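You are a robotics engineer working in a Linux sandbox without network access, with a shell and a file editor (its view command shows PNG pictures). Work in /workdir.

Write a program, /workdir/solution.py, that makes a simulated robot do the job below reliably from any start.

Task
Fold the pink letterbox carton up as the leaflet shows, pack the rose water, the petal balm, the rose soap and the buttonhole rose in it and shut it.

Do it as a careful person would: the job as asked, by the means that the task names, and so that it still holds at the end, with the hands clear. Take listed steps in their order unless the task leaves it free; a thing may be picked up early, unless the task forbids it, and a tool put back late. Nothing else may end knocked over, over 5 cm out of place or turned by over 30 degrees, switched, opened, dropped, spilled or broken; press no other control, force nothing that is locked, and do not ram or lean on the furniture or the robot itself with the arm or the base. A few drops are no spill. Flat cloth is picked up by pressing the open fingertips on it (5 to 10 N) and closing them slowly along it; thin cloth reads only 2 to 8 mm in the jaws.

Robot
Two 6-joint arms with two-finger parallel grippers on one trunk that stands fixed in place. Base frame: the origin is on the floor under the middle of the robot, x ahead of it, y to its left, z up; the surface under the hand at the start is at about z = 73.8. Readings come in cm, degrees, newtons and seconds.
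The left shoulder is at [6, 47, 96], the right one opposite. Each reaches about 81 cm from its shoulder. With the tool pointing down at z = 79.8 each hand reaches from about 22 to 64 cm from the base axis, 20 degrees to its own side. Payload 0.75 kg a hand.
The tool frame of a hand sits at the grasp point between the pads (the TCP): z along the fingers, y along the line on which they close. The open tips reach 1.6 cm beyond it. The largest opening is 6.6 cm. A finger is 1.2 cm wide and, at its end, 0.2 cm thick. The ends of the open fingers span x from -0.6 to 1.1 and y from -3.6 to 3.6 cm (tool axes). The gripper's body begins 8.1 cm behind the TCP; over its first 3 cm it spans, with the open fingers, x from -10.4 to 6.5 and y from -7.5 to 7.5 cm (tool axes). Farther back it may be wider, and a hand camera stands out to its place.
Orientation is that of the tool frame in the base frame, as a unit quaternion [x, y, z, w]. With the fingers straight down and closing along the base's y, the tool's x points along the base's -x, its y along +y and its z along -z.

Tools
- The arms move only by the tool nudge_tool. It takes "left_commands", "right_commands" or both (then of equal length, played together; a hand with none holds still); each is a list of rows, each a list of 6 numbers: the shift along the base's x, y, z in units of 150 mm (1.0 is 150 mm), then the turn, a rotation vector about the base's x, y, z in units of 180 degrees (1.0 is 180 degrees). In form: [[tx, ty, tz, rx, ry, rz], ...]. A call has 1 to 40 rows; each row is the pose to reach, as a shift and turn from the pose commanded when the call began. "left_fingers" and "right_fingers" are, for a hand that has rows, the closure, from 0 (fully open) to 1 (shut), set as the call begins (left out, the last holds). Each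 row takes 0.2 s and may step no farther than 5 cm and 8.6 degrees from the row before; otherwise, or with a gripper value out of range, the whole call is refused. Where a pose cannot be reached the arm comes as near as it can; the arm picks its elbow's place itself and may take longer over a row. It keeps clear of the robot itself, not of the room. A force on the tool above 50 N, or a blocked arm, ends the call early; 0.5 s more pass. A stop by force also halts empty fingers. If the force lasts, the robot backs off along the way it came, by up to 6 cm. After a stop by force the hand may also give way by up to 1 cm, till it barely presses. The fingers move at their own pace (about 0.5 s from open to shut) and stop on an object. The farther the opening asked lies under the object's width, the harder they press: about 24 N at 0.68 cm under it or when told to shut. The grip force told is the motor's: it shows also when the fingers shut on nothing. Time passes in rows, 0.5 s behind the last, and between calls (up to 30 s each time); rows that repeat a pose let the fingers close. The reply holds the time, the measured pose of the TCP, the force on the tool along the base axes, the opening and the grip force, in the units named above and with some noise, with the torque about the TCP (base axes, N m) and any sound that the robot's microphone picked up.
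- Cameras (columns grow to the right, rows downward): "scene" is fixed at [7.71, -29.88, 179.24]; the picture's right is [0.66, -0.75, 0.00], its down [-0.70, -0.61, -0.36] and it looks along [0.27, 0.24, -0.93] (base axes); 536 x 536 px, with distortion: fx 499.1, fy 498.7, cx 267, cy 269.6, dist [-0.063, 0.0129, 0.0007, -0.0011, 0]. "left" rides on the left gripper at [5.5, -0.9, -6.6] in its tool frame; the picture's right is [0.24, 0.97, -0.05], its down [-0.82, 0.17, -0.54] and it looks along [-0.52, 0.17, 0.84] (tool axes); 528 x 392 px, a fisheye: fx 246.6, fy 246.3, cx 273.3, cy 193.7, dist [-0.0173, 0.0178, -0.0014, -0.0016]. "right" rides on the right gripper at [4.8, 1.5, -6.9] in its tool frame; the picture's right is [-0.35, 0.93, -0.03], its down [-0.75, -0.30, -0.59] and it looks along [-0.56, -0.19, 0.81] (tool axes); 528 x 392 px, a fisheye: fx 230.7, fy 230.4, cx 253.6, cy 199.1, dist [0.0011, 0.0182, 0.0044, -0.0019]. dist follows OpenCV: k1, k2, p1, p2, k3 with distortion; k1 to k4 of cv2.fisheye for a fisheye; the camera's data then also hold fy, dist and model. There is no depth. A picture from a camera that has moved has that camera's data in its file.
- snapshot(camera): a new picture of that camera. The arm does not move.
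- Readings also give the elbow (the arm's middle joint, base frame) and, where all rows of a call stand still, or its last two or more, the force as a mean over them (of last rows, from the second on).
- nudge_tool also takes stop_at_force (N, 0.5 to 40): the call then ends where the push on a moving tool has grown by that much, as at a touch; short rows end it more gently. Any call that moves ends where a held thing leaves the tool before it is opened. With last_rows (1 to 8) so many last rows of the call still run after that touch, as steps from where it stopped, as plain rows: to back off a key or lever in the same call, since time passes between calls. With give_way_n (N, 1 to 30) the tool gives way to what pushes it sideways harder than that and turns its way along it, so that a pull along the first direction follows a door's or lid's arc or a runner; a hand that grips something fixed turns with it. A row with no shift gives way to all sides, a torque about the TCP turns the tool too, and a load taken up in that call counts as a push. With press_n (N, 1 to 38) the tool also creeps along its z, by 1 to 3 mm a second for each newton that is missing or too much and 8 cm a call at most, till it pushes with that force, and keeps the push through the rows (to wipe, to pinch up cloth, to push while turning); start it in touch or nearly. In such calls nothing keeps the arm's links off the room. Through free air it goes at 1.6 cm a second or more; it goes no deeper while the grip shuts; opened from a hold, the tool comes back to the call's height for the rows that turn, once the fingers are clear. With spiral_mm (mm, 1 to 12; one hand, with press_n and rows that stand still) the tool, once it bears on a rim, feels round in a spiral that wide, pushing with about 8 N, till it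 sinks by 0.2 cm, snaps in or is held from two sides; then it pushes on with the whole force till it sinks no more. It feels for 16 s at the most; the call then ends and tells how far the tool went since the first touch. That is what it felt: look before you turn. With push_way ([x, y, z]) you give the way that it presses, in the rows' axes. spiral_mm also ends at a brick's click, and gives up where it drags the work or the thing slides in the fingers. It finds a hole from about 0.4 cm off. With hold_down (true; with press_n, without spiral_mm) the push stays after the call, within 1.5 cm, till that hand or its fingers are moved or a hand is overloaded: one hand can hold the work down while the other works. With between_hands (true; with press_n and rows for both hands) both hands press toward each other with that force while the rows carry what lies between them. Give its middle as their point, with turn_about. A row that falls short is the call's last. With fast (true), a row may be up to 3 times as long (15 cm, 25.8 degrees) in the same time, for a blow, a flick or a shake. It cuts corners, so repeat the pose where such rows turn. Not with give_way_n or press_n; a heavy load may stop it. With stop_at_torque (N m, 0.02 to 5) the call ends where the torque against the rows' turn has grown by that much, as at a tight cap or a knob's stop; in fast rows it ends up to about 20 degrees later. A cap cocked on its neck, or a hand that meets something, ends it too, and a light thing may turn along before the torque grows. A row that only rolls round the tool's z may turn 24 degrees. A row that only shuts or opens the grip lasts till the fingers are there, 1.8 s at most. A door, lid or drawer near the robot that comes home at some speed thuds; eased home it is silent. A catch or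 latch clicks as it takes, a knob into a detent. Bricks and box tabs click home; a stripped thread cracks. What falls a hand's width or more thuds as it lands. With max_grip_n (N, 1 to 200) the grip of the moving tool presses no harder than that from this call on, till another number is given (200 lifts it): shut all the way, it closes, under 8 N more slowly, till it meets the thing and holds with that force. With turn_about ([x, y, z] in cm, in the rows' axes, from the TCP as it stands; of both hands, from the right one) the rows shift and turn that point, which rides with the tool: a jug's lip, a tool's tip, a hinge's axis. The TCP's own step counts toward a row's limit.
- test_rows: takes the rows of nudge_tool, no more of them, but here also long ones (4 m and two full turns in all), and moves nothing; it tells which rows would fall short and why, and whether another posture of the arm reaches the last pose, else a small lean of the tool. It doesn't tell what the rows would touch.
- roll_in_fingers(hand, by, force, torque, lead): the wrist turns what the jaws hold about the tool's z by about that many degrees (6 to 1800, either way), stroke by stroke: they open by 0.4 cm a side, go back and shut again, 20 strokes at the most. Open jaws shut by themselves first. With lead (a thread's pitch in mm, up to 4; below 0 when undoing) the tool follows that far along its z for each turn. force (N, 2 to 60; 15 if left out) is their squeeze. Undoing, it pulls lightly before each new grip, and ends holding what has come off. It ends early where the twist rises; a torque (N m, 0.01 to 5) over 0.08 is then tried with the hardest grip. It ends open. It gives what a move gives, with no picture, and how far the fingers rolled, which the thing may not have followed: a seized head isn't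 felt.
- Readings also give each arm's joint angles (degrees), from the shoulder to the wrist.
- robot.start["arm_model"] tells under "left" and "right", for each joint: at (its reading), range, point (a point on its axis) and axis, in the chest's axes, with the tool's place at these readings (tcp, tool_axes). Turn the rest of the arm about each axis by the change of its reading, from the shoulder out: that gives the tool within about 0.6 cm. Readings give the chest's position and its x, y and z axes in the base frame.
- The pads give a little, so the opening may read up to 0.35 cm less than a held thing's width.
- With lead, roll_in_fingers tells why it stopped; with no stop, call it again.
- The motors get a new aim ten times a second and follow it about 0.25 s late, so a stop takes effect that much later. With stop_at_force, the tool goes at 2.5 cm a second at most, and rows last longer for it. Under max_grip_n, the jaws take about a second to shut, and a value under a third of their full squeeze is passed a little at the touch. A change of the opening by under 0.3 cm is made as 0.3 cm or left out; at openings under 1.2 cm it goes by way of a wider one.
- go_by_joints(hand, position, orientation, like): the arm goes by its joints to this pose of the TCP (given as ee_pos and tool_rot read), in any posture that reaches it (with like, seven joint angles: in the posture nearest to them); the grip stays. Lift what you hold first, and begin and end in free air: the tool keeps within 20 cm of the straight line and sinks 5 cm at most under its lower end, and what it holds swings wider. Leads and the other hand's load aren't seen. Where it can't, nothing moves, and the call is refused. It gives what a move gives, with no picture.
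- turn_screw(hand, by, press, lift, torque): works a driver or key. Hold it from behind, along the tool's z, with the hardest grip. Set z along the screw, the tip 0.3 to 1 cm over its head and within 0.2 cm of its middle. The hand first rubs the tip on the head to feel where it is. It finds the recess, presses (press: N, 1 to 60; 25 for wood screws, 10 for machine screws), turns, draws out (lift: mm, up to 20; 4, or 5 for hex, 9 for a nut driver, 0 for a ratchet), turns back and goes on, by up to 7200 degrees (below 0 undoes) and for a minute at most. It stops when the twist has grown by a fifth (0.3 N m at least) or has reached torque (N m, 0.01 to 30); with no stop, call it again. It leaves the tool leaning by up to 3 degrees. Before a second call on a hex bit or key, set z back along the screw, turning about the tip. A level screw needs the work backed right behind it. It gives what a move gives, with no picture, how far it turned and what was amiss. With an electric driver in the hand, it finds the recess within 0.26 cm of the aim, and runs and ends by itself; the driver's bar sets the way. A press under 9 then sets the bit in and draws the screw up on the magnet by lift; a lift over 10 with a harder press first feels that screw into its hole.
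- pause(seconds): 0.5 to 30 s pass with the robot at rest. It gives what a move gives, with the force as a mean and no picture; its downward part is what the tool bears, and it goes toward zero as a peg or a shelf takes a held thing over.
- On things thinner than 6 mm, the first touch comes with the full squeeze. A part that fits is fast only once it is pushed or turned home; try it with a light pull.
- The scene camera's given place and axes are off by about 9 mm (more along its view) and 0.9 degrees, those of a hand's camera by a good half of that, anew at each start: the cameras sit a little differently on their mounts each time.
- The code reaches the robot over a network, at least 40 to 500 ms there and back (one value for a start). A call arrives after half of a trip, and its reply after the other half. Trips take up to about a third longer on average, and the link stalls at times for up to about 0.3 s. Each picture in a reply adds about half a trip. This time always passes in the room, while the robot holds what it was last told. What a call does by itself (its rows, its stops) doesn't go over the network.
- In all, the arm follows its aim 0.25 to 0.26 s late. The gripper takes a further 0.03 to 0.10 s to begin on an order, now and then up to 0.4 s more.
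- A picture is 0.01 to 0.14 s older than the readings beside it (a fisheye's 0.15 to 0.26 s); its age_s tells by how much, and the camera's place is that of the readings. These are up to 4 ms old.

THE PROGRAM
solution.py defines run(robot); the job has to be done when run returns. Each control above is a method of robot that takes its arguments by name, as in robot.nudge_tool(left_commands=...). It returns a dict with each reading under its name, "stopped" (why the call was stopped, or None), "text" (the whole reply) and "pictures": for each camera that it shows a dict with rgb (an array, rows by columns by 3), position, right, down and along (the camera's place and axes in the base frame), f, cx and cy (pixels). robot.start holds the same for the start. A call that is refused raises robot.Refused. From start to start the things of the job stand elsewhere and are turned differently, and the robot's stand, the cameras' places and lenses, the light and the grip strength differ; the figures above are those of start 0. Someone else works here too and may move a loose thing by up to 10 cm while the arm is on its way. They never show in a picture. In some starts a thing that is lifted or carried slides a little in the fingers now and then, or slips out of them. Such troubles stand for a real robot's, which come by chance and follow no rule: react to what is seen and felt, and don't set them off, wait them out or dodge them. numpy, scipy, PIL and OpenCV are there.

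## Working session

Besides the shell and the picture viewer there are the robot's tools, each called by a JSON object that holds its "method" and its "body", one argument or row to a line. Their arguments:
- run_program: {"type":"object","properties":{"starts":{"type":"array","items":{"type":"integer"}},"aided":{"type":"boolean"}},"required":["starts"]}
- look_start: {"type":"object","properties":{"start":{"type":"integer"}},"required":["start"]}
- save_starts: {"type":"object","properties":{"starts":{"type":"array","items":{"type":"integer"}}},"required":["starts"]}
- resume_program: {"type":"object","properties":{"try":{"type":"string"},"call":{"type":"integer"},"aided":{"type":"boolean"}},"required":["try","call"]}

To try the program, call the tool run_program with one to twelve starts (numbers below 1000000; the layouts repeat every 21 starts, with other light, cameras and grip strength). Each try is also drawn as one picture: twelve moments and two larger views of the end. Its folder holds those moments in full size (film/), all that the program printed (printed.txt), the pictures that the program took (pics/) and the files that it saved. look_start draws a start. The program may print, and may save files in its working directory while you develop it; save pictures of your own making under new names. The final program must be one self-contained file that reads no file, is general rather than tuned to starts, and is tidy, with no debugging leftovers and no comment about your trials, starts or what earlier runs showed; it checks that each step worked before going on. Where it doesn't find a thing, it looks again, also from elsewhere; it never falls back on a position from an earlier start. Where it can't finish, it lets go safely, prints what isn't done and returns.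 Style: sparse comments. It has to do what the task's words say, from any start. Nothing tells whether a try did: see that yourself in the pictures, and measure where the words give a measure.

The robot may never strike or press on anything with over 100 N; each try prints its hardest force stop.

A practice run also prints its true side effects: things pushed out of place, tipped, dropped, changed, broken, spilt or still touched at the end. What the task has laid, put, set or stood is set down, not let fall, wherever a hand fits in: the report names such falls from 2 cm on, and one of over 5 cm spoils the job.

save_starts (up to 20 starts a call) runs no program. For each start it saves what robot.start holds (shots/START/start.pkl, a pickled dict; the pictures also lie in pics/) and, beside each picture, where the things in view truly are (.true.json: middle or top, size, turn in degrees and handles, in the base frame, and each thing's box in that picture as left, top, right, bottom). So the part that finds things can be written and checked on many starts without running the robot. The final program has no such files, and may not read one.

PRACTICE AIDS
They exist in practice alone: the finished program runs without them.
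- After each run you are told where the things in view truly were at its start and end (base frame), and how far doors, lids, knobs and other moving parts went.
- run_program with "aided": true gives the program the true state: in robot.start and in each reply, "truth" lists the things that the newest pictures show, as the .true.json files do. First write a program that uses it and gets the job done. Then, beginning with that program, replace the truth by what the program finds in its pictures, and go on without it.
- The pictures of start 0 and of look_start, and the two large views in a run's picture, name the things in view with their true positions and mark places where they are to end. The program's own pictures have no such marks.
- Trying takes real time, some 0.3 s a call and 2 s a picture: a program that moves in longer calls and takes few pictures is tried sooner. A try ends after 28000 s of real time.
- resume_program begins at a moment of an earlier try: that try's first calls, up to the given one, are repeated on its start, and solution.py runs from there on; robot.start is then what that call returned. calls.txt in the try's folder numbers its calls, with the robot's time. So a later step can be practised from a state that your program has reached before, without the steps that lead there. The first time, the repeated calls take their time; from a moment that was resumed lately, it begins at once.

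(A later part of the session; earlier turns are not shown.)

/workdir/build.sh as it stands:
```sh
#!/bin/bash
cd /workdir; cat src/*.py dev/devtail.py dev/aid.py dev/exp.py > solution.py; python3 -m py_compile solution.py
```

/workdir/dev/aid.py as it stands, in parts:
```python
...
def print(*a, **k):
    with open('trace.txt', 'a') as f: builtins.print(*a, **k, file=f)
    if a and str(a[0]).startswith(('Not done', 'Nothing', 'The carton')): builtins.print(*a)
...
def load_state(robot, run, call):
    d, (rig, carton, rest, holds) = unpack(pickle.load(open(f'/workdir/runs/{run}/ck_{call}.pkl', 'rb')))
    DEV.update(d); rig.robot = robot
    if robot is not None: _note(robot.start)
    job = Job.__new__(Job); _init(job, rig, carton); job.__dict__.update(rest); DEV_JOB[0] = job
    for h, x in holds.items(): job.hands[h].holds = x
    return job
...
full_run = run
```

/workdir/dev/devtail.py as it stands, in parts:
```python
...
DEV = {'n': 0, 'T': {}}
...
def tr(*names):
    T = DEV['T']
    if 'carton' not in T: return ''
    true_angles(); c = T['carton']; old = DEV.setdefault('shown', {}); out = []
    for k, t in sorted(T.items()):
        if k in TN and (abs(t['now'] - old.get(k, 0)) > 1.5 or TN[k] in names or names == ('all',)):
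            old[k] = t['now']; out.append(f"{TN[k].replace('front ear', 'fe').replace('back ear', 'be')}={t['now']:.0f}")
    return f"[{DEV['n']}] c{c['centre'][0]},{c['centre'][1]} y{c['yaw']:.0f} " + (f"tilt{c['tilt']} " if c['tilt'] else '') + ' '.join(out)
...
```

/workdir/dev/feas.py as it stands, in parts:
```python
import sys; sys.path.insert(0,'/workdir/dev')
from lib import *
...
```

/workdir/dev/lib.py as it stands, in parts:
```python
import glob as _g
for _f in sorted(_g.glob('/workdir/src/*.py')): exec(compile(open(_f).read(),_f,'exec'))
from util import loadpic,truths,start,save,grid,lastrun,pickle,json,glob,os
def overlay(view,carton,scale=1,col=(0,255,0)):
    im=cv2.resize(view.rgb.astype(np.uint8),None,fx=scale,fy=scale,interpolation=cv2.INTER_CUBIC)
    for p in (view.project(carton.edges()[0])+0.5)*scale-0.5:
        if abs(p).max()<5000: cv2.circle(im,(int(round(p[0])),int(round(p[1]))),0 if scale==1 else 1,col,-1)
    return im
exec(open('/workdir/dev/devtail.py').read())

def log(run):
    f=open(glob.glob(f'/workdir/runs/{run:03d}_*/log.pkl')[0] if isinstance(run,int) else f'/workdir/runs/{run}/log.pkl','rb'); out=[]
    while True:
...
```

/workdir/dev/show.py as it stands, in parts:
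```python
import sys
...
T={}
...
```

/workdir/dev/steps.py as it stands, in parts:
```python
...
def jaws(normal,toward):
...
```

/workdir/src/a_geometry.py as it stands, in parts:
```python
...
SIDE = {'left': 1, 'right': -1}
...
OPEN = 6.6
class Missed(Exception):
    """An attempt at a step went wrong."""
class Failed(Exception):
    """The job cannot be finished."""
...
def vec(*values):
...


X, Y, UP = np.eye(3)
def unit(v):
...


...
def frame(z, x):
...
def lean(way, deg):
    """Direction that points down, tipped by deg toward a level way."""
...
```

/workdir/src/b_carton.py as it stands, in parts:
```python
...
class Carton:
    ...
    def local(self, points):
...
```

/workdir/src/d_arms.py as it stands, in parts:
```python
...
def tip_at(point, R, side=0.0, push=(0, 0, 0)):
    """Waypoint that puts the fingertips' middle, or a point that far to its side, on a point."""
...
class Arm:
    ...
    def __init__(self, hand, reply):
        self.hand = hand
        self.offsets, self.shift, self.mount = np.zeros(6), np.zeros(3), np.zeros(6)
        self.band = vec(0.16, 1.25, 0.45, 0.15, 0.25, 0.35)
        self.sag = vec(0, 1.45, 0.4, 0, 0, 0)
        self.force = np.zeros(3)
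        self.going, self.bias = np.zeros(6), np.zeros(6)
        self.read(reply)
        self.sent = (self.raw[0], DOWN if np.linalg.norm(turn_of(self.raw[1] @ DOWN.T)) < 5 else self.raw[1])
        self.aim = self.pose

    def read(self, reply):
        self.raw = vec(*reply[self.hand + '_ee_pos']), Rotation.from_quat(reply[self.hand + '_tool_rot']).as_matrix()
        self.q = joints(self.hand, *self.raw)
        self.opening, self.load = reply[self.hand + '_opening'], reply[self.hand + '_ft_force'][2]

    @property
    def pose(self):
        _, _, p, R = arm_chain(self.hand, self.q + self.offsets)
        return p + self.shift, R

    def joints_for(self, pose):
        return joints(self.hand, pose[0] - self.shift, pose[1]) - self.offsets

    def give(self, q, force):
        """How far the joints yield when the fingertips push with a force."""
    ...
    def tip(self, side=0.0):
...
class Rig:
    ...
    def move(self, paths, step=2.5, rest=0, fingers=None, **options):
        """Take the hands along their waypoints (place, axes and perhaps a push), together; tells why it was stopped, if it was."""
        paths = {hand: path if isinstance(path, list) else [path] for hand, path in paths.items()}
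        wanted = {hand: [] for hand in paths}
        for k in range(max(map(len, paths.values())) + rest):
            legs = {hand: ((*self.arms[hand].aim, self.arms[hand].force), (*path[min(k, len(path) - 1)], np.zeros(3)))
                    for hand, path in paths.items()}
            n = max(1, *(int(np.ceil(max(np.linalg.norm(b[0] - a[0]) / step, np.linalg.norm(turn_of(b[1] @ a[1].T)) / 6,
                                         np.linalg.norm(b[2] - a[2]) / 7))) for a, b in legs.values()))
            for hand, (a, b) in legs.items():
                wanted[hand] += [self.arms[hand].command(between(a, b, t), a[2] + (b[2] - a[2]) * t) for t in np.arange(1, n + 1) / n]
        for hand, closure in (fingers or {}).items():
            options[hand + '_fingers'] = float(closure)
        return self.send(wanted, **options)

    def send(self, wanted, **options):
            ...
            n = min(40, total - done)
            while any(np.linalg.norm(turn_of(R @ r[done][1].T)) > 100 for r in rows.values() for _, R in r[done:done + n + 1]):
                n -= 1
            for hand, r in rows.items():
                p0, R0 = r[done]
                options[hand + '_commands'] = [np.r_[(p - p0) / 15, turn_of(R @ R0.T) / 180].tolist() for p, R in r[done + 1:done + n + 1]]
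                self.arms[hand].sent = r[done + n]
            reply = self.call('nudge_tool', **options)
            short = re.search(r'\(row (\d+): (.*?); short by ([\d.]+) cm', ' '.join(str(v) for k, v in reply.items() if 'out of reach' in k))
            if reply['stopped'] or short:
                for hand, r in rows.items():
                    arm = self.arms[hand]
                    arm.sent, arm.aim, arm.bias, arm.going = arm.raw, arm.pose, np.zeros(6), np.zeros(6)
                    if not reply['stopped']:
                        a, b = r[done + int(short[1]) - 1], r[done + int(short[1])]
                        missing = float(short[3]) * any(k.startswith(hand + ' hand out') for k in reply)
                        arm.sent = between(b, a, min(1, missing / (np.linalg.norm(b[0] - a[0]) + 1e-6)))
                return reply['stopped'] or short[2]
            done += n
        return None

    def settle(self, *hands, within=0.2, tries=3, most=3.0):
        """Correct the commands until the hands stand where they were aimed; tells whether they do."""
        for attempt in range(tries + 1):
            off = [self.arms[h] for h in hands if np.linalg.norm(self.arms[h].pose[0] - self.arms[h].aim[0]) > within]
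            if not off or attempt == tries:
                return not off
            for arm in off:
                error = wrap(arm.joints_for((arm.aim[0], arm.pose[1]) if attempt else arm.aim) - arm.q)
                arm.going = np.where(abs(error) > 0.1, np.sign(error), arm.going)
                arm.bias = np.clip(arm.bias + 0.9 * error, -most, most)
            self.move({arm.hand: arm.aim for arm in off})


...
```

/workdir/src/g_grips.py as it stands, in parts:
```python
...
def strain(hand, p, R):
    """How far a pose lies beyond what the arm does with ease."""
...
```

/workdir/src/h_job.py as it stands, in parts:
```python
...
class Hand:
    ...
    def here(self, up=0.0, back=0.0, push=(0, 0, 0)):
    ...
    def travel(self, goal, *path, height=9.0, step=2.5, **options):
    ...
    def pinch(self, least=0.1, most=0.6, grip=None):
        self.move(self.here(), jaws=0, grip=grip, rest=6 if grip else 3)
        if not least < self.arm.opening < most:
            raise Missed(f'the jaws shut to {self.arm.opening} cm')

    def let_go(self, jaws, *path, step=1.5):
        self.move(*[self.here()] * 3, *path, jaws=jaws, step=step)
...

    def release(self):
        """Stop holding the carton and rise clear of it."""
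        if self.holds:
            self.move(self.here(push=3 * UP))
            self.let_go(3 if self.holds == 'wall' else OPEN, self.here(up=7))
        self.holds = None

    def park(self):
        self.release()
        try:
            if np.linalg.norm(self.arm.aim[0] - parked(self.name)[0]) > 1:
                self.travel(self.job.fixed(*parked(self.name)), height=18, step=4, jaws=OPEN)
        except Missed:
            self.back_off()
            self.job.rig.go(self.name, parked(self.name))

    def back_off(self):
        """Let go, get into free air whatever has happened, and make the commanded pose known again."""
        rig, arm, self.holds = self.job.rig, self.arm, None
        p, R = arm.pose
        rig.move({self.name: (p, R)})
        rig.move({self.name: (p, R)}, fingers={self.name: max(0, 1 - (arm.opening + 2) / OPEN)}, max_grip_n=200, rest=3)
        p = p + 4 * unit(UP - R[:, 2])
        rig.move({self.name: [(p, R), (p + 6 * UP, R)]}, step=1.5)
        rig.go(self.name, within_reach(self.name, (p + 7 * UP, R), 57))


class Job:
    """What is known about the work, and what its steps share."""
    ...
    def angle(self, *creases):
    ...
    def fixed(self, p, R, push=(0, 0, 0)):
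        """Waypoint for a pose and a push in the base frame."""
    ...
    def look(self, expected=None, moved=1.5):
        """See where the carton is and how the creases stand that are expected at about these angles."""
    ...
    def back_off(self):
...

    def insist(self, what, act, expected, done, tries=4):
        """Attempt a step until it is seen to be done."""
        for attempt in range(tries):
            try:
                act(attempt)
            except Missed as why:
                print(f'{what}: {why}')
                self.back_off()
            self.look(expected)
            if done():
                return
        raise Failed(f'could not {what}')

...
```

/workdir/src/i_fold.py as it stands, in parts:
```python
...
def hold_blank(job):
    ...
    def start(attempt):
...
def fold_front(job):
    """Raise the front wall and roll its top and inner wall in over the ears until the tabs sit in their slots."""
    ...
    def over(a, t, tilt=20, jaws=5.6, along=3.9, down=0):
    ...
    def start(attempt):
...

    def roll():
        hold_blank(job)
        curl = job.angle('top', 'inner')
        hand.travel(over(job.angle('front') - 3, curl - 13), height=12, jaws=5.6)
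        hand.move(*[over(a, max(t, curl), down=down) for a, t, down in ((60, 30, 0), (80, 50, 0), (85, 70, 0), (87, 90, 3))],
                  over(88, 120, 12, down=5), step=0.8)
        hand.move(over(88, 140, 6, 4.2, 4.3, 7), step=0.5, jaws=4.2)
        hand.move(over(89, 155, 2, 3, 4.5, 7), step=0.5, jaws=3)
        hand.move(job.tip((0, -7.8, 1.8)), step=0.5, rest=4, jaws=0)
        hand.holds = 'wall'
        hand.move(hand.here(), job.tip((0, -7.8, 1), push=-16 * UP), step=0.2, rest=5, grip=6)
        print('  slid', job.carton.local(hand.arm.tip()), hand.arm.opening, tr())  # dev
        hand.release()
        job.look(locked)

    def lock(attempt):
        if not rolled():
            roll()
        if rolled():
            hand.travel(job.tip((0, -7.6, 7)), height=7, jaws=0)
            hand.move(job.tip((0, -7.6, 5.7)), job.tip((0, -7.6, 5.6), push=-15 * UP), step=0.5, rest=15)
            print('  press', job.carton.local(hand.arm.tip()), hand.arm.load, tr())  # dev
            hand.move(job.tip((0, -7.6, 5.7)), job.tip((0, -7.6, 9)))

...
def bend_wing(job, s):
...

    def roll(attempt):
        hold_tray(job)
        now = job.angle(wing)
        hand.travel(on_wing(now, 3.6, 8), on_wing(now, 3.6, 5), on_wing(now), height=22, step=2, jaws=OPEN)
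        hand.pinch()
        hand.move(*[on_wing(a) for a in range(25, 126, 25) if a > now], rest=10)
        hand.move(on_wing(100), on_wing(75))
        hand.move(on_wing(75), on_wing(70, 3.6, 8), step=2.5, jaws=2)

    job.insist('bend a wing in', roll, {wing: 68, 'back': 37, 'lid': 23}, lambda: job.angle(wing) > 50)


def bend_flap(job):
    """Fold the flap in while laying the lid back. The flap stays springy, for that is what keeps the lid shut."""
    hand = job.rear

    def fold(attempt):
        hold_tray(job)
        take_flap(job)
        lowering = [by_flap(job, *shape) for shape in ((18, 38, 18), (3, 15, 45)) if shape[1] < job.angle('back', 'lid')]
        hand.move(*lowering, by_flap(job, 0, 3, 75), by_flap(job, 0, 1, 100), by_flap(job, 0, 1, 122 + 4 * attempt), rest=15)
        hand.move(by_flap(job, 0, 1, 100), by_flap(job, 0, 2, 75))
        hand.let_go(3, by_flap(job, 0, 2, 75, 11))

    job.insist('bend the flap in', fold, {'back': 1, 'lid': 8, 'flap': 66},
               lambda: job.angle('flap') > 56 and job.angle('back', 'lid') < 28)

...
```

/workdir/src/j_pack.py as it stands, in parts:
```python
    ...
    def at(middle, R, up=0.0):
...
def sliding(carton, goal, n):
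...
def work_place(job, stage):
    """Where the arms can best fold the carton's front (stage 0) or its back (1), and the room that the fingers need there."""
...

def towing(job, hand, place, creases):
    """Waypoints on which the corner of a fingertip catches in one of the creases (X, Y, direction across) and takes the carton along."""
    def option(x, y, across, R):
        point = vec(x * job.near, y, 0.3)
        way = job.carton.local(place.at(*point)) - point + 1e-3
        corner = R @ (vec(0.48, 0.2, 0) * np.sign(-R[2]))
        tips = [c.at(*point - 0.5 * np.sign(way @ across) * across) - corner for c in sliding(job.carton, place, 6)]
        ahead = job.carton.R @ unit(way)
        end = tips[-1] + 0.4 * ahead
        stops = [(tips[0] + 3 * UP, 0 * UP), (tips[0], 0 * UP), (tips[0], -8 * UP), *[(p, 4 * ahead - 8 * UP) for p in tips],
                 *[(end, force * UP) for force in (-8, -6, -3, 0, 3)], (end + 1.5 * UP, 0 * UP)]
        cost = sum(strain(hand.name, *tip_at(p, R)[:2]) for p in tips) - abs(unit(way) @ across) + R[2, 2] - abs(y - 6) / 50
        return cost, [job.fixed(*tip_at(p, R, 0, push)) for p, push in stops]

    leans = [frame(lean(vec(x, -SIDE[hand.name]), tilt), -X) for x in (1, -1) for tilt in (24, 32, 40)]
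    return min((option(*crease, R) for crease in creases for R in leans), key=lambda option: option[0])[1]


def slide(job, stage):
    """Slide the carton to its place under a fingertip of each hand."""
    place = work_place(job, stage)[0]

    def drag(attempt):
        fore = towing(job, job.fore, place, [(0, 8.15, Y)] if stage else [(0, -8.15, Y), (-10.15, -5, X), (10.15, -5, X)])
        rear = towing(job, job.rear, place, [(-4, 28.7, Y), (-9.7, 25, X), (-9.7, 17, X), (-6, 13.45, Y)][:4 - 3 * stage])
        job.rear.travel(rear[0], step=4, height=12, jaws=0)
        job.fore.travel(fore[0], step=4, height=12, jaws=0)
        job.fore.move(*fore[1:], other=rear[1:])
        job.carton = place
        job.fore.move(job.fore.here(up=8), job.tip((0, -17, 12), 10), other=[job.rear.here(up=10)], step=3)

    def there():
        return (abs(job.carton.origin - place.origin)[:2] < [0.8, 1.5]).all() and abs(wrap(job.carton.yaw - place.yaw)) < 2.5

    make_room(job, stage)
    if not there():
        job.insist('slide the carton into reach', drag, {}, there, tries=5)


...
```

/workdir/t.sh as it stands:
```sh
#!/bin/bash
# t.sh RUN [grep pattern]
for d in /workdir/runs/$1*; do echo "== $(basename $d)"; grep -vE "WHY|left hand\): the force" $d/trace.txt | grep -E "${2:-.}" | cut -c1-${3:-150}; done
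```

```bash
cd /workdir && tail -32 runs/076*/solution.py; cd dev; cp ../runs/075_start6/ck_4*.pkl ../runs/076_start6/; K=x python3 show.py 076_start6 83 100 right | cut -c1-120
```

```text
def save_state(name):
    job = DEV_JOB[0]; DEV.pop('cal', None); out, globals()['print'] = print, lambda *a, **k: None
    job.rig.scene.rgb = None
    checkpoint(f"{DEV['n']}", job.rig, job.carton, {k: v for k, v in job.__dict__.items() if k not in ('rig', 'carton', 'hands', 'fore', 'rear', 'views')}, {h: x.holds for h, x in job.hands.items()})
    globals()['print'] = out
def load_state(robot, run, call):
    d, (rig, carton, rest, holds) = unpack(pickle.load(open(f'/workdir/runs/{run}/ck_{call}.pkl', 'rb')))
    DEV.update(d); rig.robot = robot
    if robot is not None: _note(robot.start)
    job = Job.__new__(Job); _init(job, rig, carton); job.__dict__.update(rest); DEV_JOB[0] = job
    for h, x in holds.items(): job.hands[h].holds = x
    return job
_insist, _until = Job.insist, Job.until
def _devinsist(self, what, *a, **k):
    DEV['what'] = what; _insist(self, what, *a, **k); save_state(what); DEV['what'] = ''
def _devuntil(self, what, *a, **k):
    DEV['what'] = what; _until(self, what, *a, **k); save_state(what); DEV['what'] = ''
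Job.insist, Job.until = _devinsist, _devuntil
full_run = run
def run(robot):
    job=load_state(robot,'075_start6',59); h=job.fore
    way=1
    for tag,R,side,jaws,N,step in (('closed vert',job.axes(-UP),0,0,9,1.3),('open vert',job.axes(-UP),0,OPEN,9,1.3),('closed N20',job.axes(-UP),0,0,20,1.3),('closed N4',job.axes(-UP),0,0,4,1.3),
            ('closed slow',job.axes(-UP),0,0,9,.25),('closed fast',job.axes(-UP),0,0,9,4),('leanY30',job.axes(lean(Y,30)),0,0,9,1.3),('leanY30 back',job.axes(lean(Y,30)),0,0,9,1.3),
            ('xlean',frame(lean(Y,25),-Y),0,OPEN,9,1.3),('xlean back',frame(lean(Y,25),-Y),0,OPEN,9,1.3),('diag',job.axes(-UP),0,0,9,1.3),('diag',job.axes(-UP),0,0,9,1.3)):
        c0=job.carton=true_carton(); d=unit(X+Y)*way if tag=='diag' else Y*way; p=vec(0,5,.3)-4*d; q=p+8*d
        h.travel(tip_at(p+2*UP,R),jaws=jaws,height=3)
        h.move(tip_at(p,R),tip_at(p,R,0,-N*UP),tip_at(p,R,0,-N*UP+.6*N*d))
        a=h.arm.tip()
        h.move(tip_at(q,R,0,-N*UP+.6*N*d),step=step)
        print(tag,'tip',(h.arm.tip()-a).round(1),'carton',(true_carton().origin-c0.origin).round(1),DEV['last']['right_ft_force'])
        h.move(tip_at(q,R),tip_at(q+2*UP,R)); way=-way
83 nudge | r tip[0.1 3.3 2.3] e[ 0.2 -0.2 -0. ] tilt-0 F[-1. -2. -5.] o0.0 g19.6 t0  
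84 nudge | r tip[0.2 1.1 2.6] e[0.2 0.1 0.3] tilt30 F[ 8.  6. -4.] o0.0 g20.3 t0  
85 nudge | r tip[0.1 1.1 0.3] e[0.1 0.1 0. ] tilt30 F[-3. -6. 13.] o0.0 g19.8 t0  
86 nudge | r tip[-0.1  6.7  0.3] e[-0.2  0.2  0. ] tilt30 F[-5. -9. 11.] o0.0 g19.7 t0  
87 nudge | r tip[0.1 6.9 2.5] e[0.  0.3 0.2] tilt30 F[ 6.  6. -6.] o0.0 g19.6 t0  
88 nudge | r tip[-0.1  9.   2.2] e[-0.   0.  -0.1] tilt30 F[-8. -7.  2.] o0.0 g19.5 t0  
89 nudge | r tip[-0.   9.1  0.3] e[ 0.   0.1 -0. ] tilt30 F[ 0.  2. 12.] o0.0 g20.0 t0  
90 nudge | r tip[-0.   8.2  0.3] e[ 0.1 -0.2 -0. ] tilt30 F[7. 8. 0.] o0.0 g19.5 t0  
91 nudge | r tip[0.  8.4 2.4] e[ 0.1 -0.1  0.1] tilt30 F[ 3.  3. -5.] o0.0 g19.5 t0  
92 nudge | r tip[0.2 1.1 2.7] e[0.2 0.1 0.4] tilt25 F[ 7.  4. -6.] o6.57 g0.2 t0  
93 nudge | r tip[0.2 1.1 0.6] e[0.1 0.1 0.2] tilt25 F[ 0. -4. 14.] o6.58 g0.6 t0  
94 nudge | r tip[0.  7.1 0.6] e[0.  0.1 0.3] tilt25 F[ -6. -10.  13.] o6.55 g0.1 t0  
95 nudge | r tip[0.3 7.4 2.7] e[0.2 0.4 0.4] tilt25 F[ 5.  4. -4.] o6.57 g0.1 t0  
96 nudge | r tip[0.  9.  2.2] e[ 0.   0.  -0.1] tilt25 F[-8. -8.  2.] o6.57 g0.0 t0  
97 nudge | r tip[0.1 9.2 0.5] e[0.  0.2 0.2] tilt25 F[-1.  1. 14.] o6.59 g1.0 t0  
98 nudge | r tip[-0.   8.7  0.5] e[ 0.2 -0.2  0.2] tilt25 F[6. 7. 3.] o6.57 g0.1 t0  
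99 nudge | r tip[-0.1  8.8  2.4] e[ 0.  -0.2  0.1] tilt25 F[ 3.  0. -6.] o6.57 g0.1 t0  
100 nudge | r tip[-2.6  2.4  2.7] e[0.2 0.2 0.4] tilt0 F[ 5.  3. -4.] o0.0 g19.7 t0  
```

```bash
cd /workdir && cat dev/ed.py
cat > /tmp/e.py <<'E'
import sys; sys.path.insert(0,'/workdir/dev')
from ed import sub
import os; os.chdir('/workdir')
def rep(f,a,b):
    s=open(f).read(); assert s.count(a)==1,(f,a,s.count(a)); open(f,'w').write(s.replace(a,b))
def between(f,a,b,new):
    s=open(f).read(); i=s.index(a); j=s.index(b,i); open(f,'w').write(s[:i]+new+s[j:])
f='src/d_arms.py'
rep(f,"        self.force = np.zeros(3)\n        self.going","        self.force, self.grips = np.zeros(3), False\n        self.going")
rep(f,"            options[hand + '_fingers'] = float(closure)\n","            options[hand + '_fingers'], self.arms[hand].grips = float(closure), False\n")
between(f,"            short = re.search(","            done += n",'''            lost = re.search(r'row (\\d+) \\((\\w+) hand\\): the held thing left', reply['stopped'] or '')
            if lost and not self.arms[lost[2]].grips:
                return self.resume({hand: r[done + min(int(lost[1]), n):] for hand, r in rows.items()}, **options)
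            if reply['stopped']:
                for arm in self.arms.values():
                    arm.halt(arm.raw)
                return reply['stopped']
            short = re.search(r'\\(row (\\d+): (.*?); short by ([\\d.]+) cm', ' '.join(str(v) for k, v in reply.items() if 'out of reach' in k))
            if short:
                for hand, r in rows.items():
                    a, b = r[done + int(short[1]) - 1], r[done + int(short[1])]
                    missing = float(short[3]) * any(k.startswith(hand + ' hand out') for k in reply)
                    self.arms[hand].halt(between(b, a, min(1, missing / (np.linalg.norm(b[0] - a[0]) + 1e-6))))
                return short[2]
''')
rep(f,"    def settle(self, *hands",'''    def resume(self, rest, **options):
        """Go on after a stop that came only because card sprang away from between the jaws."""
        wanted = {hand: rest.get(hand, [arm.sent] * max(map(len, rest.values()))) for hand, arm in self.arms.items()}
        for arm in self.arms.values():
            arm.sent = arm.raw
        return self.send(wanted, **options)

    def settle(self, *hands''')
rep(f,"    @property\n    def pose(self):",'''    def halt(self, sent):
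        self.sent, self.aim, self.force, self.bias, self.going = sent, self.pose, np.zeros(3), np.zeros(6), np.zeros(6)

    @property
    def pose(self):''')
f='src/h_job.py'
rep(f,"            raise Missed(f'the jaws shut to {self.arm.opening} cm')\n","            raise Missed(f'the jaws shut to {self.arm.opening} cm')\n        self.arm.grips = True\n")
rep(f,"    def back_off(self):\n        \"\"\"Let go","    def back_off(self, wider=OPEN):\n        \"\"\"Let go")
rep(f,"(arm.opening + 2) / OPEN","(arm.opening + wider) / OPEN")
between(f,"    def back_off(self):\n        for hand in sorted","    def insist",'''    def back_off(self, wider=OPEN):
        """Free the hands; one that holds the carton keeps it down till the other is clear."""
        hands = sorted(self.hands.values(), key=lambda hand: bool(hand.holds) + isinstance(hand.holds, tuple))
        if hands[1].holds:
            self.rig.move({hands[1].name: (*hands[1].arm.pose, -15 * UP)})
        for hand in hands:
            hand.back_off(wider)

''')
rep(f,"                self.back_off()\n        raise Failed(f'could not {what}')\n\n\n","                self.back_off(wider=2)\n        raise Failed(f'could not {what}')\n\n\n")
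f='src/i_fold.py'
between(f,"    def roll():\n        hold_blank","    def lock(attempt)",'''    def roll(attempt):
        hold_blank(job)
        now, curl = job.angle('front') - 3, min(job.angle('top', 'inner'), 120)
        if curl < 70:
            hand.travel(over(now, curl - 13), height=12, jaws=5.6)
            hand.move(*[over(a, max(t, curl)) for a, t in ((60, 30), (80, 50), (85, 70))], over(87, 90, down=3), over(88, 120, 12, down=5), step=0.8)
        else:
            tilt = 86 - 0.7 * max(now, 45)
            hand.travel(over(now, curl - 25, tilt, OPEN), height=12, jaws=OPEN)
            hand.move(over(now, curl - 8, tilt, OPEN))
            hand.move(over(now, curl, tilt, 4.7), over(70, curl, 37, 4.7), over(87, curl, 25, 4.7), over(88, 122, 12, 4.7, down=5), step=0.8, jaws=4.7)
        hand.move(over(88, 140, 4, 4.2, 4.3, 7), step=0.5, jaws=4.2)
        # Tipped back, the inner pad lifts the tabs over the bottom as it closes.
        hand.move(over(89, 155, -6, 3, 4.5, 4), step=0.5, jaws=3)
        hand.move(job.tip((0, -7.9, 2), -9 - 3 * attempt), step=0.3, rest=4, jaws=0, grip=14)
        print('  squeezed', job.carton.local(hand.arm.tip()), hand.arm.opening, tr())  # dev
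        hand.holds = 'wall'
        if hand.arm.opening < 1.7 and not DEV.pop('abort', 0):
            hand.move(job.tip((0, -7.8, 2)), rest=2, jaws=0)
            print('  upright', job.carton.local(hand.arm.tip()), hand.arm.opening, tr())  # dev
            hand.move(hand.here(), job.tip((0, -7.8, 1.2), push=-16 * UP), step=0.2, rest=5, grip=6)
            print('  slid', job.carton.local(hand.arm.tip()), hand.arm.opening, tr())  # dev
        hand.release(OPEN)
        job.look(locked)

''')
rep(f,"            roll()\n","            roll(attempt)\n")
f='src/h_job.py'
rep(f,"    def release(self):","    def release(self, jaws=3.0):")
rep(f,"self.let_go(3 if self.holds == 'wall' else OPEN","self.let_go(jaws if self.holds == 'wall' else OPEN")
f='src/j_pack.py'
between(f,"def towing(","    def there():",'''def towing(job, hand, place, points, lead):
    """Waypoints on which a fingertip, pressed on one of the points, takes the carton along."""
    def option(x, y, R):
        tips = [c.at(x * job.near, y, 0.35) for c in sliding(job.carton, place, 6)]
        way = tips[-1] - tips[0] + 1e-3
        end = tips[-1] + min(lead, np.linalg.norm(way)) * unit(way)
        stops = [(tips[0] + 3 * UP, 0 * UP), (tips[0], 0 * UP), (tips[0], -8 * UP), *[(p, 4 * unit(way) - 8 * UP) for p in (*tips, end)],
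                 *[(end, force * UP) for force in (-8, -6, -3, 0, 3)], (end + 1.5 * UP, 0 * UP)]
        cost = sum(strain(hand.name, *tip_at(p, R)[:2]) for p in tips) + R[2, 2] - abs(y - 6) / 50
        return cost, [job.fixed(*tip_at(p, R, 0, push)) for p, push in stops]

    leans = [frame(lean(vec(x, -SIDE[hand.name]), tilt), -X) for x in (1, -1) for tilt in (12, 24, 32, 40)]
    return min((option(*point, R) for point in points for R in leans), key=lambda option: option[0])[1]


def slide(job, stage):
    """Slide the carton to its place under a fingertip of each hand; where they slip, by many strokes."""
    place = work_place(job, stage)[0]

    def drag(attempt):
        lead = 0.2 if attempt < 3 else 3
        fore = towing(job, job.fore, place, [(0, 2)] if stage else [(0, -6), (-8, -5), (8, -5)], lead)
        rear = towing(job, job.rear, place, [(-4, 27), (-8, 25), (-8, 17), (-6, 14)][:4 - 3 * stage], lead)
        job.rear.travel(rear[0], step=4, height=12, jaws=0)
        job.fore.travel(fore[0], step=4, height=12, jaws=0)
        job.fore.move(*fore[1:], other=rear[1:])
        job.carton = place
        job.fore.move(job.fore.here(up=8), job.tip((0, -17, 12), 10), other=[job.rear.here(up=10)], step=3)

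''')
rep(f,"there, tries=5)","there, tries=20)")
E
sed -i '1,2d' /tmp/e.py; python3 /tmp/e.py; sed -n 1,6p /tmp/e.py > dev/ed.py; sed -i '$d' dev/ed.py; cat dev/ed.py
cat > dev/exp.py <<'E'
def run(robot):
    t = robot.start['time_s']
    if t < 1: return full_run(robot)
    job = resume(robot)
    DEV['abort'] = 1
    skip(job, 'lift the front wall')
    fold_front(job)
E
cat >> dev/aid.py <<'E'
def resume(robot):
    """Find the checkpoint that belongs to the resumed moment."""
    for f in sorted(glob.glob('/workdir/runs/*/ck_*.pkl'), reverse=True):
        last = pickle.load(open(f, 'rb'))[0].get('last', {})
        if abs(last.get('time_s', -99) - robot.start['time_s']) < 8 and all(np.linalg.norm(vec(*last[k]) - robot.start[k]) < 0.15 for k in ('left_ee_pos', 'right_ee_pos')):
            print('resumed', f)
            return load_state(robot, f.split('/')[3], f.split('ck_')[1][:-4])
    raise SystemExit('no checkpoint')
def skip(job, *whats):
    inner = Job.insist
    Job.insist = lambda self, what, *a, **k: None if what in whats else inner(self, what, *a, **k)
E
./build.sh; grep -n "^16[0-4] " runs/077_start1/calls.txt
```

```text
def sub(f,a,b,n=1):
    f='/workdir/'+f; s=open(f).read(); assert a in s,(f,a); open(f,'w').write(s.replace(a,b) if n==0 else s.replace(a,b,n))
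import os; os.chdir('/workdir')
def rep(f,a,b):
    s=open(f).read(); assert s.count(a)==1,(f,a,s.count(a)); open(f,'w').write(s.replace(a,b))
def between(f,a,b,new):
    s=open(f).read(); i=s.index(a); j=s.index(b,i); open(f,'w').write(s[:i]+new+s[j:])
160:160 359.4 s nudge_tool
161:161 359.5 s snapshot
162:162 359.7 s snapshot
163:163 359.9 s snapshot
164:164 362.3 s nudge_tool
```

{"method": "resume_program", "body": {
  "try": "077_start1",
  "call": 163,
  "aided": true
}}

```text
start 1: the program crashed; ended at 430 s after 55 calls; force stops 0; side effects: giftbox is still touched; picture: runs/078_start1/film.png
truly, at the start (base frame, cm): pink letterbox carton middle [42.7, 27.4, 74.7], turned 154.0 degrees; rose water middle [31.5, 52.7, 75.8], turned 176.0 degrees; pink letterbox carton inside top [42.6, 27.3, 74.9], turned 154.0 degrees; petal balm middle [36.4, -21.4, 75.9], turned 84.0 degrees; rose soap middle [39.7, 62.1, 75.7], turned -145.0 degrees; buttonhole rose middle [59.8, -15.8, 76.8], turned -38.0 degrees; pink letterbox carton lid flap middle [29.0, -0.4, 74.7], turned to 0.0 degrees (shut 90.0, open 0.0); pink letterbox carton lid middle [33.4, 8.5, 74.7], turned to 0.0 degrees (shut 90.0, open 0.0); pink letterbox carton right lid wing middle [22.7, 13.3, 74.7], turned to 0.0 degrees (shut 90.0, open 0.0); pink letterbox carton left lid wing middle [43.8, 3.0, 74.7], turned to 0.0 degrees (shut 90.0, open 0.0); pink letterbox carton back wall middle [37.9, 17.7, 74.7], turned to -0.0 degrees (shut 90.0, open 0.0); pink letterbox carton right front ear middle [35.9, 42.7, 74.7], turned to -0.0 degrees (shut 90.0, open 0.0); pink letterbox carton right back ear middle [26.4, 23.4, 74.7], turned to 0.0 degrees (shut 90.0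, open 0.0); pink letterbox carton right side middle [31.1, 33.1, 74.7], turned to 0.0 degrees (shut 90.0, open 0.0); pink letterbox carton front wall middle [47.4, 37.2, 74.7], turned to -0.0 degrees (shut 90.0, open 0.0); pink letterbox carton wall top middle [48.7, 39.8, 74.7], turned to -0.0 degrees (shut 90.0, open 0.0)
truly, at the end (base frame, cm): pink letterbox carton middle [41.8, 6.8, 74.7], turned -175.0 degrees; rose water middle [31.5, 52.7, 75.8], turned 176.0 degrees; pink letterbox carton inside top [41.8, 6.6, 74.9], turned -175.0 degrees; petal balm middle [52.5, -33.9, 75.9], turned 123.0 degrees; rose soap middle [39.7, 62.1, 75.7], turned -145.0 degrees; buttonhole rose middle [39.9, -34.6, 76.5], turned 76.0 degrees; pink letterbox carton back wall middle [42.8, -4.0, 74.7], turned to 0.1 degrees (shut 90.0, open 0.0); pink letterbox carton inner wall middle [40.9, 15.8, 81.1], turned to 36.8 degrees (shut 90.0, open 0.0); pink letterbox carton wall top middle [40.7, 18.0, 79.3], turned to 54.6 degrees (shut 90.0, open 0.0); pink letterbox carton front wall middle [40.9, 16.5, 76.8], turned to 52.1 degrees (shut 90.0, open 0.0); pink letterbox carton left front ear middle [48.2, 15.3, 77.4], turned to 87.2 degrees (shut 90.0, open 0.0); pink letterbox carton right front ear middle [33.8, 14.0, 77.4], turned to 87.2 degrees (shut 90.0, open 0.0); pink letterbox carton left back ear middle [54.5, -2.4, 77.4], turned to -34.4 degrees (shut 90.0, open 0.0); pink letterbox carton left side middle [51.9, 7.7, 77.4], turned to 89.7 degrees (shut 90.0, open 0.0); pink letterbox carton right back ear middle [30.7, -4.4, 77.4], turned to -40.0 degrees (shut 90.0, open 0.0); pink letterbox carton right side middle [31.6, 5.8, 77.4], turned to 89.8 degrees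 (shut 90.0, open 0.0)
truly, parts that move: pink letterbox carton lid flap turns from 90 (shut) to 0 (open) degrees: 0 at the start, 0 to 0 on the way, 0 at the end; pink letterbox carton lid turns from 90 (shut) to 0 (open) degrees: 0 at the start, -0.1 to 0 on the way, -0 at the end; pink letterbox carton right lid wing turns from 90 (shut) to 0 (open) degrees: 0 at the start, 0 to 0 on the way, 0 at the end; pink letterbox carton left lid wing turns from 90 (shut) to 0 (open) degrees: 0 at the start, 0 to 0 on the way, 0 at the end; pink letterbox carton back wall turns from 90 (shut) to 0 (open) degrees: -0 at the start, -0 to 3.4 on the way, 0.1 at the end; pink letterbox carton right front ear turns from 90 (shut) to 0 (open) degrees: -0 at the start, -68.2 to 148.1 on the way, 87.2 at the end; pink letterbox carton right back ear turns from 90 (shut) to 0 (open) degrees: 0 at the start, -72.8 to 1.4 on the way, -40 at the end; pink letterbox carton right side turns from 90 (shut) to 0 (open) degrees: 0 at the start, 0 to 159.2 on the way, 89.8 at the end
Traceback (most recent call last):
  File "solution.py", line 1572, in run
    fold_front(job)
    ~~~~~~~~~~^^^^^
  File "solution.py", line 1014, in fold_front
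    job.insist('lock the front wall', lock, locked, rolled)
    ~~~~~~~~~~^^^^^^^^^^^^^^^^^^^^^^^^^^^^^^^^^^^^^^^^^^^^^
  File "solution.py", line 1565, in <lambda>
    Job.insist = lambda self, what, *a, **k: None if what in whats else inner(self, what, *a, **k)
                                                                        ~~~~~^^^^^^^^^^^^^^^^^^^^^
  File "solution.py", line 1550, in _devinsist
    DEV['what'] = what; _insist(self, what, *a, **k); save_state(what); DEV['what'] = ''
                        ~~~~~~~^^^^^^^^^^^^^^^^^^^^^
  File "solution.py", line 826, in insist
    raise Failed(f'could not {what}')
<run_path>.Failed: could not lock the front wall
```

```bash
cd /workdir && ./t.sh 078
```

```text
== 078_start1
resumed /workdir/runs/077_start1/ck_163.pkl
  squeezed [-0.04 -7.39  2.03] 2.44 [168] c42.4,6.4 y-176 front=89 inner=64 fe-=90 side-=90 fe+=90 side+=90 top=96
376s lock the front [173] c42.1,6.6 y-175 front=50 inner=34 fe-=87 side-=90 fe+=87 side+=90 top=54 
376s lock the front [176] c42.1,6.6 y-175 front=50 inner=34 fe-=87 side-=90 fe+=87 side+=90 top=54 
  squeezed [-0.82 -6.78  5.24] 2.09 [182] c42.4,6.3 y-176 front=90 inner=45 fe-=90 fe+=90 top=72
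394s lock the front [187] c42.4,6.3 y-176 front=52 inner=34 fe-=87 side-=90 fe+=87 side+=90 top=54 
394s lock the front [190] c42.4,6.3 y-176 front=52 inner=34 fe-=87 side-=90 fe+=87 side+=90 top=54 
  squeezed [-0.01 -7.12  2.68] 2.63 [196] c42.4,6.4 y-176 tilt3 back=3 front=90 inner=64 fe-=90 fe+=90 top=94
411s lock the front [201] c42.0,6.6 y-175 back=0 front=52 inner=35 fe-=87 side-=90 fe+=87 side+=90 top=54 
411s lock the front [204] c42.0,6.6 y-175 front=52 inner=35 fe-=87 side-=90 fe+=87 side+=90 top=54 
  squeezed [-0.01 -7.11  2.8 ] 2.74 [210] c42.1,6.6 y-175 tilt3 back=3 front=91 inner=67 fe-=92 fe+=92 top=92
429s lock the front [215] c41.8,6.8 y-175 back=0 front=52 inner=37 fe-=87 side-=90 fe+=87 side+=90 top=55 
429s lock the front [218] c41.8,6.8 y-175 front=52 inner=37 fe-=87 side-=90 fe+=87 side+=90 top=55 
```

```bash
cd /workdir/dev && python3 show.py 078_start1 165 168;  python3 show.py 078_start1 177 182;  python3 show.py 078_start1 191 196
```

```text
165 nudge | l tip[-0.1 -6.8  3.9] e[-0.1  0.1  0.3] tilt12 F[ 6. -7.  7.] o5.64 g0.1 t0 front=82 top=86 inner=26 
166 nudge | l tip[-0.1 -6.9  2.3] e[-0.1 -0.2 -0.3] tilt4 F[ 5. -7.  5.] o4.26 g0.3 t0 front=89 top=96 inner=43 
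167 nudge | l tip[-0.1 -7.   2. ] e[-0.  -0.2  0.1] tilt-6 F[  7. -12.   9.] o2.97 g3.3 t0 front=89 top=97 inner=55 
168 nudge | l tip[-0.1 -7.3  2. ] e[-0.   0.5  0. ] tilt-8 F[ 3. -3.  0.] o2.44 g11.9 t0 front=89 top=96 inner=64 
177 nudge | l tip[ -0.2 -12.9   5.9] e[-0.1 -0.1  0.1] tilt53 F[ 6. -2.  3.] o6.57 g0.0 t0 front=50 top=54 inner=34 
178 nudge | l tip[ -0.2 -11.7   5.4] e[-0.1 -0.1  0.1] tilt53 F[ 5. -3.  4.] o6.57 g0.0 t0 front=50 top=54 inner=34 
179 nudge | l tip[-0.5 -5.9  6. ] e[-0.4  0.6  2.4] tilt14 F[ 12. -12.  28.] o4.65 g0.1 t0 front=90 top=54 inner=34 
180 nudge | l tip[-0.5 -6.   5.7] e[-0.5  0.8  3.1] tilt6 F[ 14. -15.  35.] o4.3 g1.8 t0 front=90 top=56 inner=34 
181 nudge | l tip[-0.5 -6.6  5.3] e[-0.8  0.6  3.5] tilt-4 F[ 15. -18.  35.] o3.16 g4.8 t0 front=91 top=66 inner=38 
182 nudge | l tip[-0.5 -7.1  5.2] e[-0.8  1.   3.3] tilt-10 F[ 5. -5. 36.] o2.09 g9.5 t0 front=90 top=72 inner=45 
191 nudge | l tip[ -0.2 -12.7   6. ] e[-0.2 -0.1  0.1] tilt51 F[ 2. -1.  3.] o6.57 g0.1 t0 front=52 top=54 inner=34 
192 nudge | l tip[ -0.1 -11.5   5.5] e[-0.1 -0.   0.1] tilt52 F[ 5. -3.  4.] o6.57 g0.0 t0 front=52 top=54 inner=34 
193 nudge | l tip[-0.1 -6.7  3.4] e[-0.1 -0.2 -0.2] tilt12 F[ 5. -5.  3.] o4.66 g0.0 t0 front=85 top=79 inner=45 
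194 nudge | l tip[-0.  -6.9  2.2] e[ 0.  -0.2 -0.4] tilt4 F[ 5. -6.  4.] o4.16 g0.3 t0 front=88 top=89 inner=53 
195 nudge | l tip[ 0.  -6.9  1.9] e[ 0. -0.  0.] tilt-6 F[ 7. -9.  5.] o3.0 g0.8 t0 front=90 top=94 inner=59 
196 nudge | l tip[-0.  -7.1  2.7] e[-0.   0.7  0.7] tilt-13 F[ 7. -9.  6.] o2.63 g15.1 t3 front=90 top=94 inner=64 
```

```bash
cd /workdir && cat > /tmp/e.py <<'E'
import sys; sys.path.insert(0,'/workdir/dev')
from ed import *
f='src/i_fold.py'
between(f,"            hand.move(over(now, curl, tilt, 4.7)","        print('  squeezed'",'''            hand.move(over(now, curl, tilt, 4.9), over(70, max(curl, 100), 40, 4.9), over(87, max(curl, 110), 26, 4.9),
                      over(88, 122, 12, 4.9, down=5), step=0.8, jaws=4.9)
        hand.move(over(88, 140, 2, 4.2, 4.3, 7), step=0.5, jaws=4.2)
        hand.move(over(89, 153, -10, 3.4, 4.6, 5), step=0.5, jaws=3.4)
        # As the hand rights itself, the inner pad lifts the tabs over the bottom.
        hand.move(hand.here(), job.tip((0, -7.6, 1.6), -9), job.tip((0, -7.8, 1.8), 2, push=-6 * attempt * Y), step=0.3, rest=6, jaws=0, braced=True)
''')
rep(f,"""            hand.move(job.tip((0, -7.8, 2)), rest=2, jaws=0)
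            print('  upright', job.carton.local(hand.arm.tip()), hand.arm.opening, tr())  # dev
""","")
rep(f,"hand.arm.opening < 1.7","hand.arm.opening < 1.25")
rep(f,"step=0.2, rest=5, grip=6)","step=0.2, rest=5, grip=6, braced=True)")
E
python3 /tmp/e.py; cat > dev/exp.py <<'E'
def run(robot):
    t = robot.start['time_s']
    if t < 1: return full_run(robot)
    job = resume(robot)
    DEV['abort'] = 1
    skip(job, 'lift the front wall')
    try: fold_front(job)
    except Failed: pass
E
./build.sh
```

```text
(no output)
```

{"method": "resume_program", "body": {
  "try": "077_start1",
  "call": 163,
  "aided": true
}}

```text
start 1: the program ran to its end; ended at 406 s after 31 calls; force stops 0; side effects: giftbox is still touched; picture: runs/079_start1/film.png
truly, at the start (base frame, cm): pink letterbox carton middle [42.7, 27.4, 74.7], turned 154.0 degrees; rose water middle [31.5, 52.7, 75.8], turned 176.0 degrees; pink letterbox carton inside top [42.6, 27.3, 74.9], turned 154.0 degrees; petal balm middle [36.4, -21.4, 75.9], turned 84.0 degrees; rose soap middle [39.7, 62.1, 75.7], turned -145.0 degrees; buttonhole rose middle [59.8, -15.8, 76.8], turned -38.0 degrees; pink letterbox carton lid flap middle [29.0, -0.4, 74.7], turned to 0.0 degrees (shut 90.0, open 0.0); pink letterbox carton lid middle [33.4, 8.5, 74.7], turned to 0.0 degrees (shut 90.0, open 0.0); pink letterbox carton right lid wing middle [22.7, 13.3, 74.7], turned to 0.0 degrees (shut 90.0, open 0.0); pink letterbox carton left lid wing middle [43.8, 3.0, 74.7], turned to 0.0 degrees (shut 90.0, open 0.0); pink letterbox carton back wall middle [37.9, 17.7, 74.7], turned to -0.0 degrees (shut 90.0, open 0.0); pink letterbox carton right front ear middle [35.9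, 42.7, 74.7], turned to -0.0 degrees (shut 90.0, open 0.0); pink letterbox carton right back ear middle [26.4, 23.4, 74.7], turned to 0.0 degrees (shut 90.0, open 0.0); pink letterbox carton right side middle [31.1, 33.1, 74.7], turned to 0.0 degrees (shut 90.0, open 0.0); pink letterbox carton front wall middle [47.4, 37.2, 74.7], turned to -0.0 degrees (shut 90.0, open 0.0); pink letterbox carton wall top middle [48.7, 39.8, 74.7], turned to -0.0 degrees (shut 90.0, open 0.0)
truly, at the end (base frame, cm): pink letterbox carton middle [42.6, 6.2, 74.7], turned -176.0 degrees; rose water middle [31.5, 52.7, 75.8], turned 176.0 degrees; pink letterbox carton inside top [42.6, 6.0, 74.9], turned -176.0 degrees; petal balm middle [52.5, -33.9, 75.9], turned 123.0 degrees; rose soap middle [39.7, 62.1, 75.7], turned -145.0 degrees; buttonhole rose middle [39.9, -34.6, 76.5], turned 76.0 degrees; pink letterbox carton back wall middle [43.4, -4.6, 74.7], turned to 0.0 degrees (shut 90.0, open 0.0); pink letterbox carton wall top middle [42.0, 14.0, 80.1], turned to 82.7 degrees (shut 90.0, open 0.0); pink letterbox carton inner wall middle [42.0, 13.7, 77.5], turned to 96.5 degrees (shut 90.0, open 0.0); pink letterbox carton front wall middle [42.0, 14.4, 77.4], turned to 89.5 degrees (shut 90.0, open 0.0); pink letterbox carton left front ear middle [49.2, 14.6, 77.4], turned to 89.6 degrees (shut 90.0, open 0.0); pink letterbox carton left back ear middle [55.1, -3.1, 77.4], turned to -34.4 degrees (shut 90.0, open 0.0); pink letterbox carton left side middle [52.7, 7.0, 77.4], turned to 89.9 degrees (shut 90.0, open 0.0); pink letterbox carton right back ear middle [31.3, -4.7, 77.4], turned to -40.0 degrees (shut 90.0, open 0.0); pink letterbox carton right side middle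 [32.5, 5.5, 77.4], turned to 89.9 degrees (shut 90.0, open 0.0); pink letterbox carton lid middle [44.1, -14.9, 74.7], turned to -0.0 degrees (shut 90.0, open 0.0)
truly, parts that move: pink letterbox carton lid flap turns from 90 (shut) to 0 (open) degrees: 0 at the start, 0 to 0 on the way, 0 at the end; pink letterbox carton lid turns from 90 (shut) to 0 (open) degrees: 0 at the start, 0 to 0 on the way, -0 at the end; pink letterbox carton right lid wing turns from 90 (shut) to 0 (open) degrees: 0 at the start, 0 to 0 on the way, 0 at the end; pink letterbox carton left lid wing turns from 90 (shut) to 0 (open) degrees: 0 at the start, 0 to 0 on the way, 0 at the end; pink letterbox carton back wall turns from 90 (shut) to 0 (open) degrees: -0 at the start, -0 to 0.1 on the way, 0 at the end; pink letterbox carton right front ear turns from 90 (shut) to 0 (open) degrees: -0 at the start, -0 to 89.9 on the way, 89.6 at the end; pink letterbox carton right back ear turns from 90 (shut) to 0 (open) degrees: 0 at the start, -40 to 0 on the way, -40 at the end; pink letterbox carton right side turns from 90 (shut) to 0 (open) degrees: 0 at the start, 0 to 90 on the way, 89.9 at the end
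```

```bash
cd /workdir && ./t.sh 079
```

```text
== 079_start1
resumed /workdir/runs/077_start1/ck_163.pkl
  squeezed [-0.23 -7.8   2.11] 0.81 [168] c42.6,6.3 y-176 front=90 inner=120 fe-=90 side-=90 fe+=90 side+=90 top=60
376s lock the front [173] c42.6,6.3 y-176 front=51 inner=66 fe-=87 side-=90 fe+=87 side+=90 top=51 
376s lock the front [176] c42.6,6.3 y-176 front=51 inner=66 fe-=87 side-=90 fe+=87 side+=90 top=51 
  squeezed [ 0.13 -7.75  1.66] 0.81 [182] c42.6,6.2 y-176 front=90 inner=120 fe-=90 fe+=90 top=59
  !! 183 {'heard': 'click, click'}
  slid [ 0.08 -7.78  1.37] 0.91 [183] c42.6,6.2 y-176 inner=100 top=80
396s lock the front [188] c42.6,6.2 y-176 front=90 inner=100 fe-=90 side-=90 fe+=90 side+=90 top=80 
  press [ 0.01 -7.55  5.68] 19.3 [190] c42.6,6.2 y-176 inner=97 top=83
406s lock the front [194] c42.6,6.2 y-176 front=90 inner=96 fe-=90 side-=90 fe+=90 side+=90 top=83 
```

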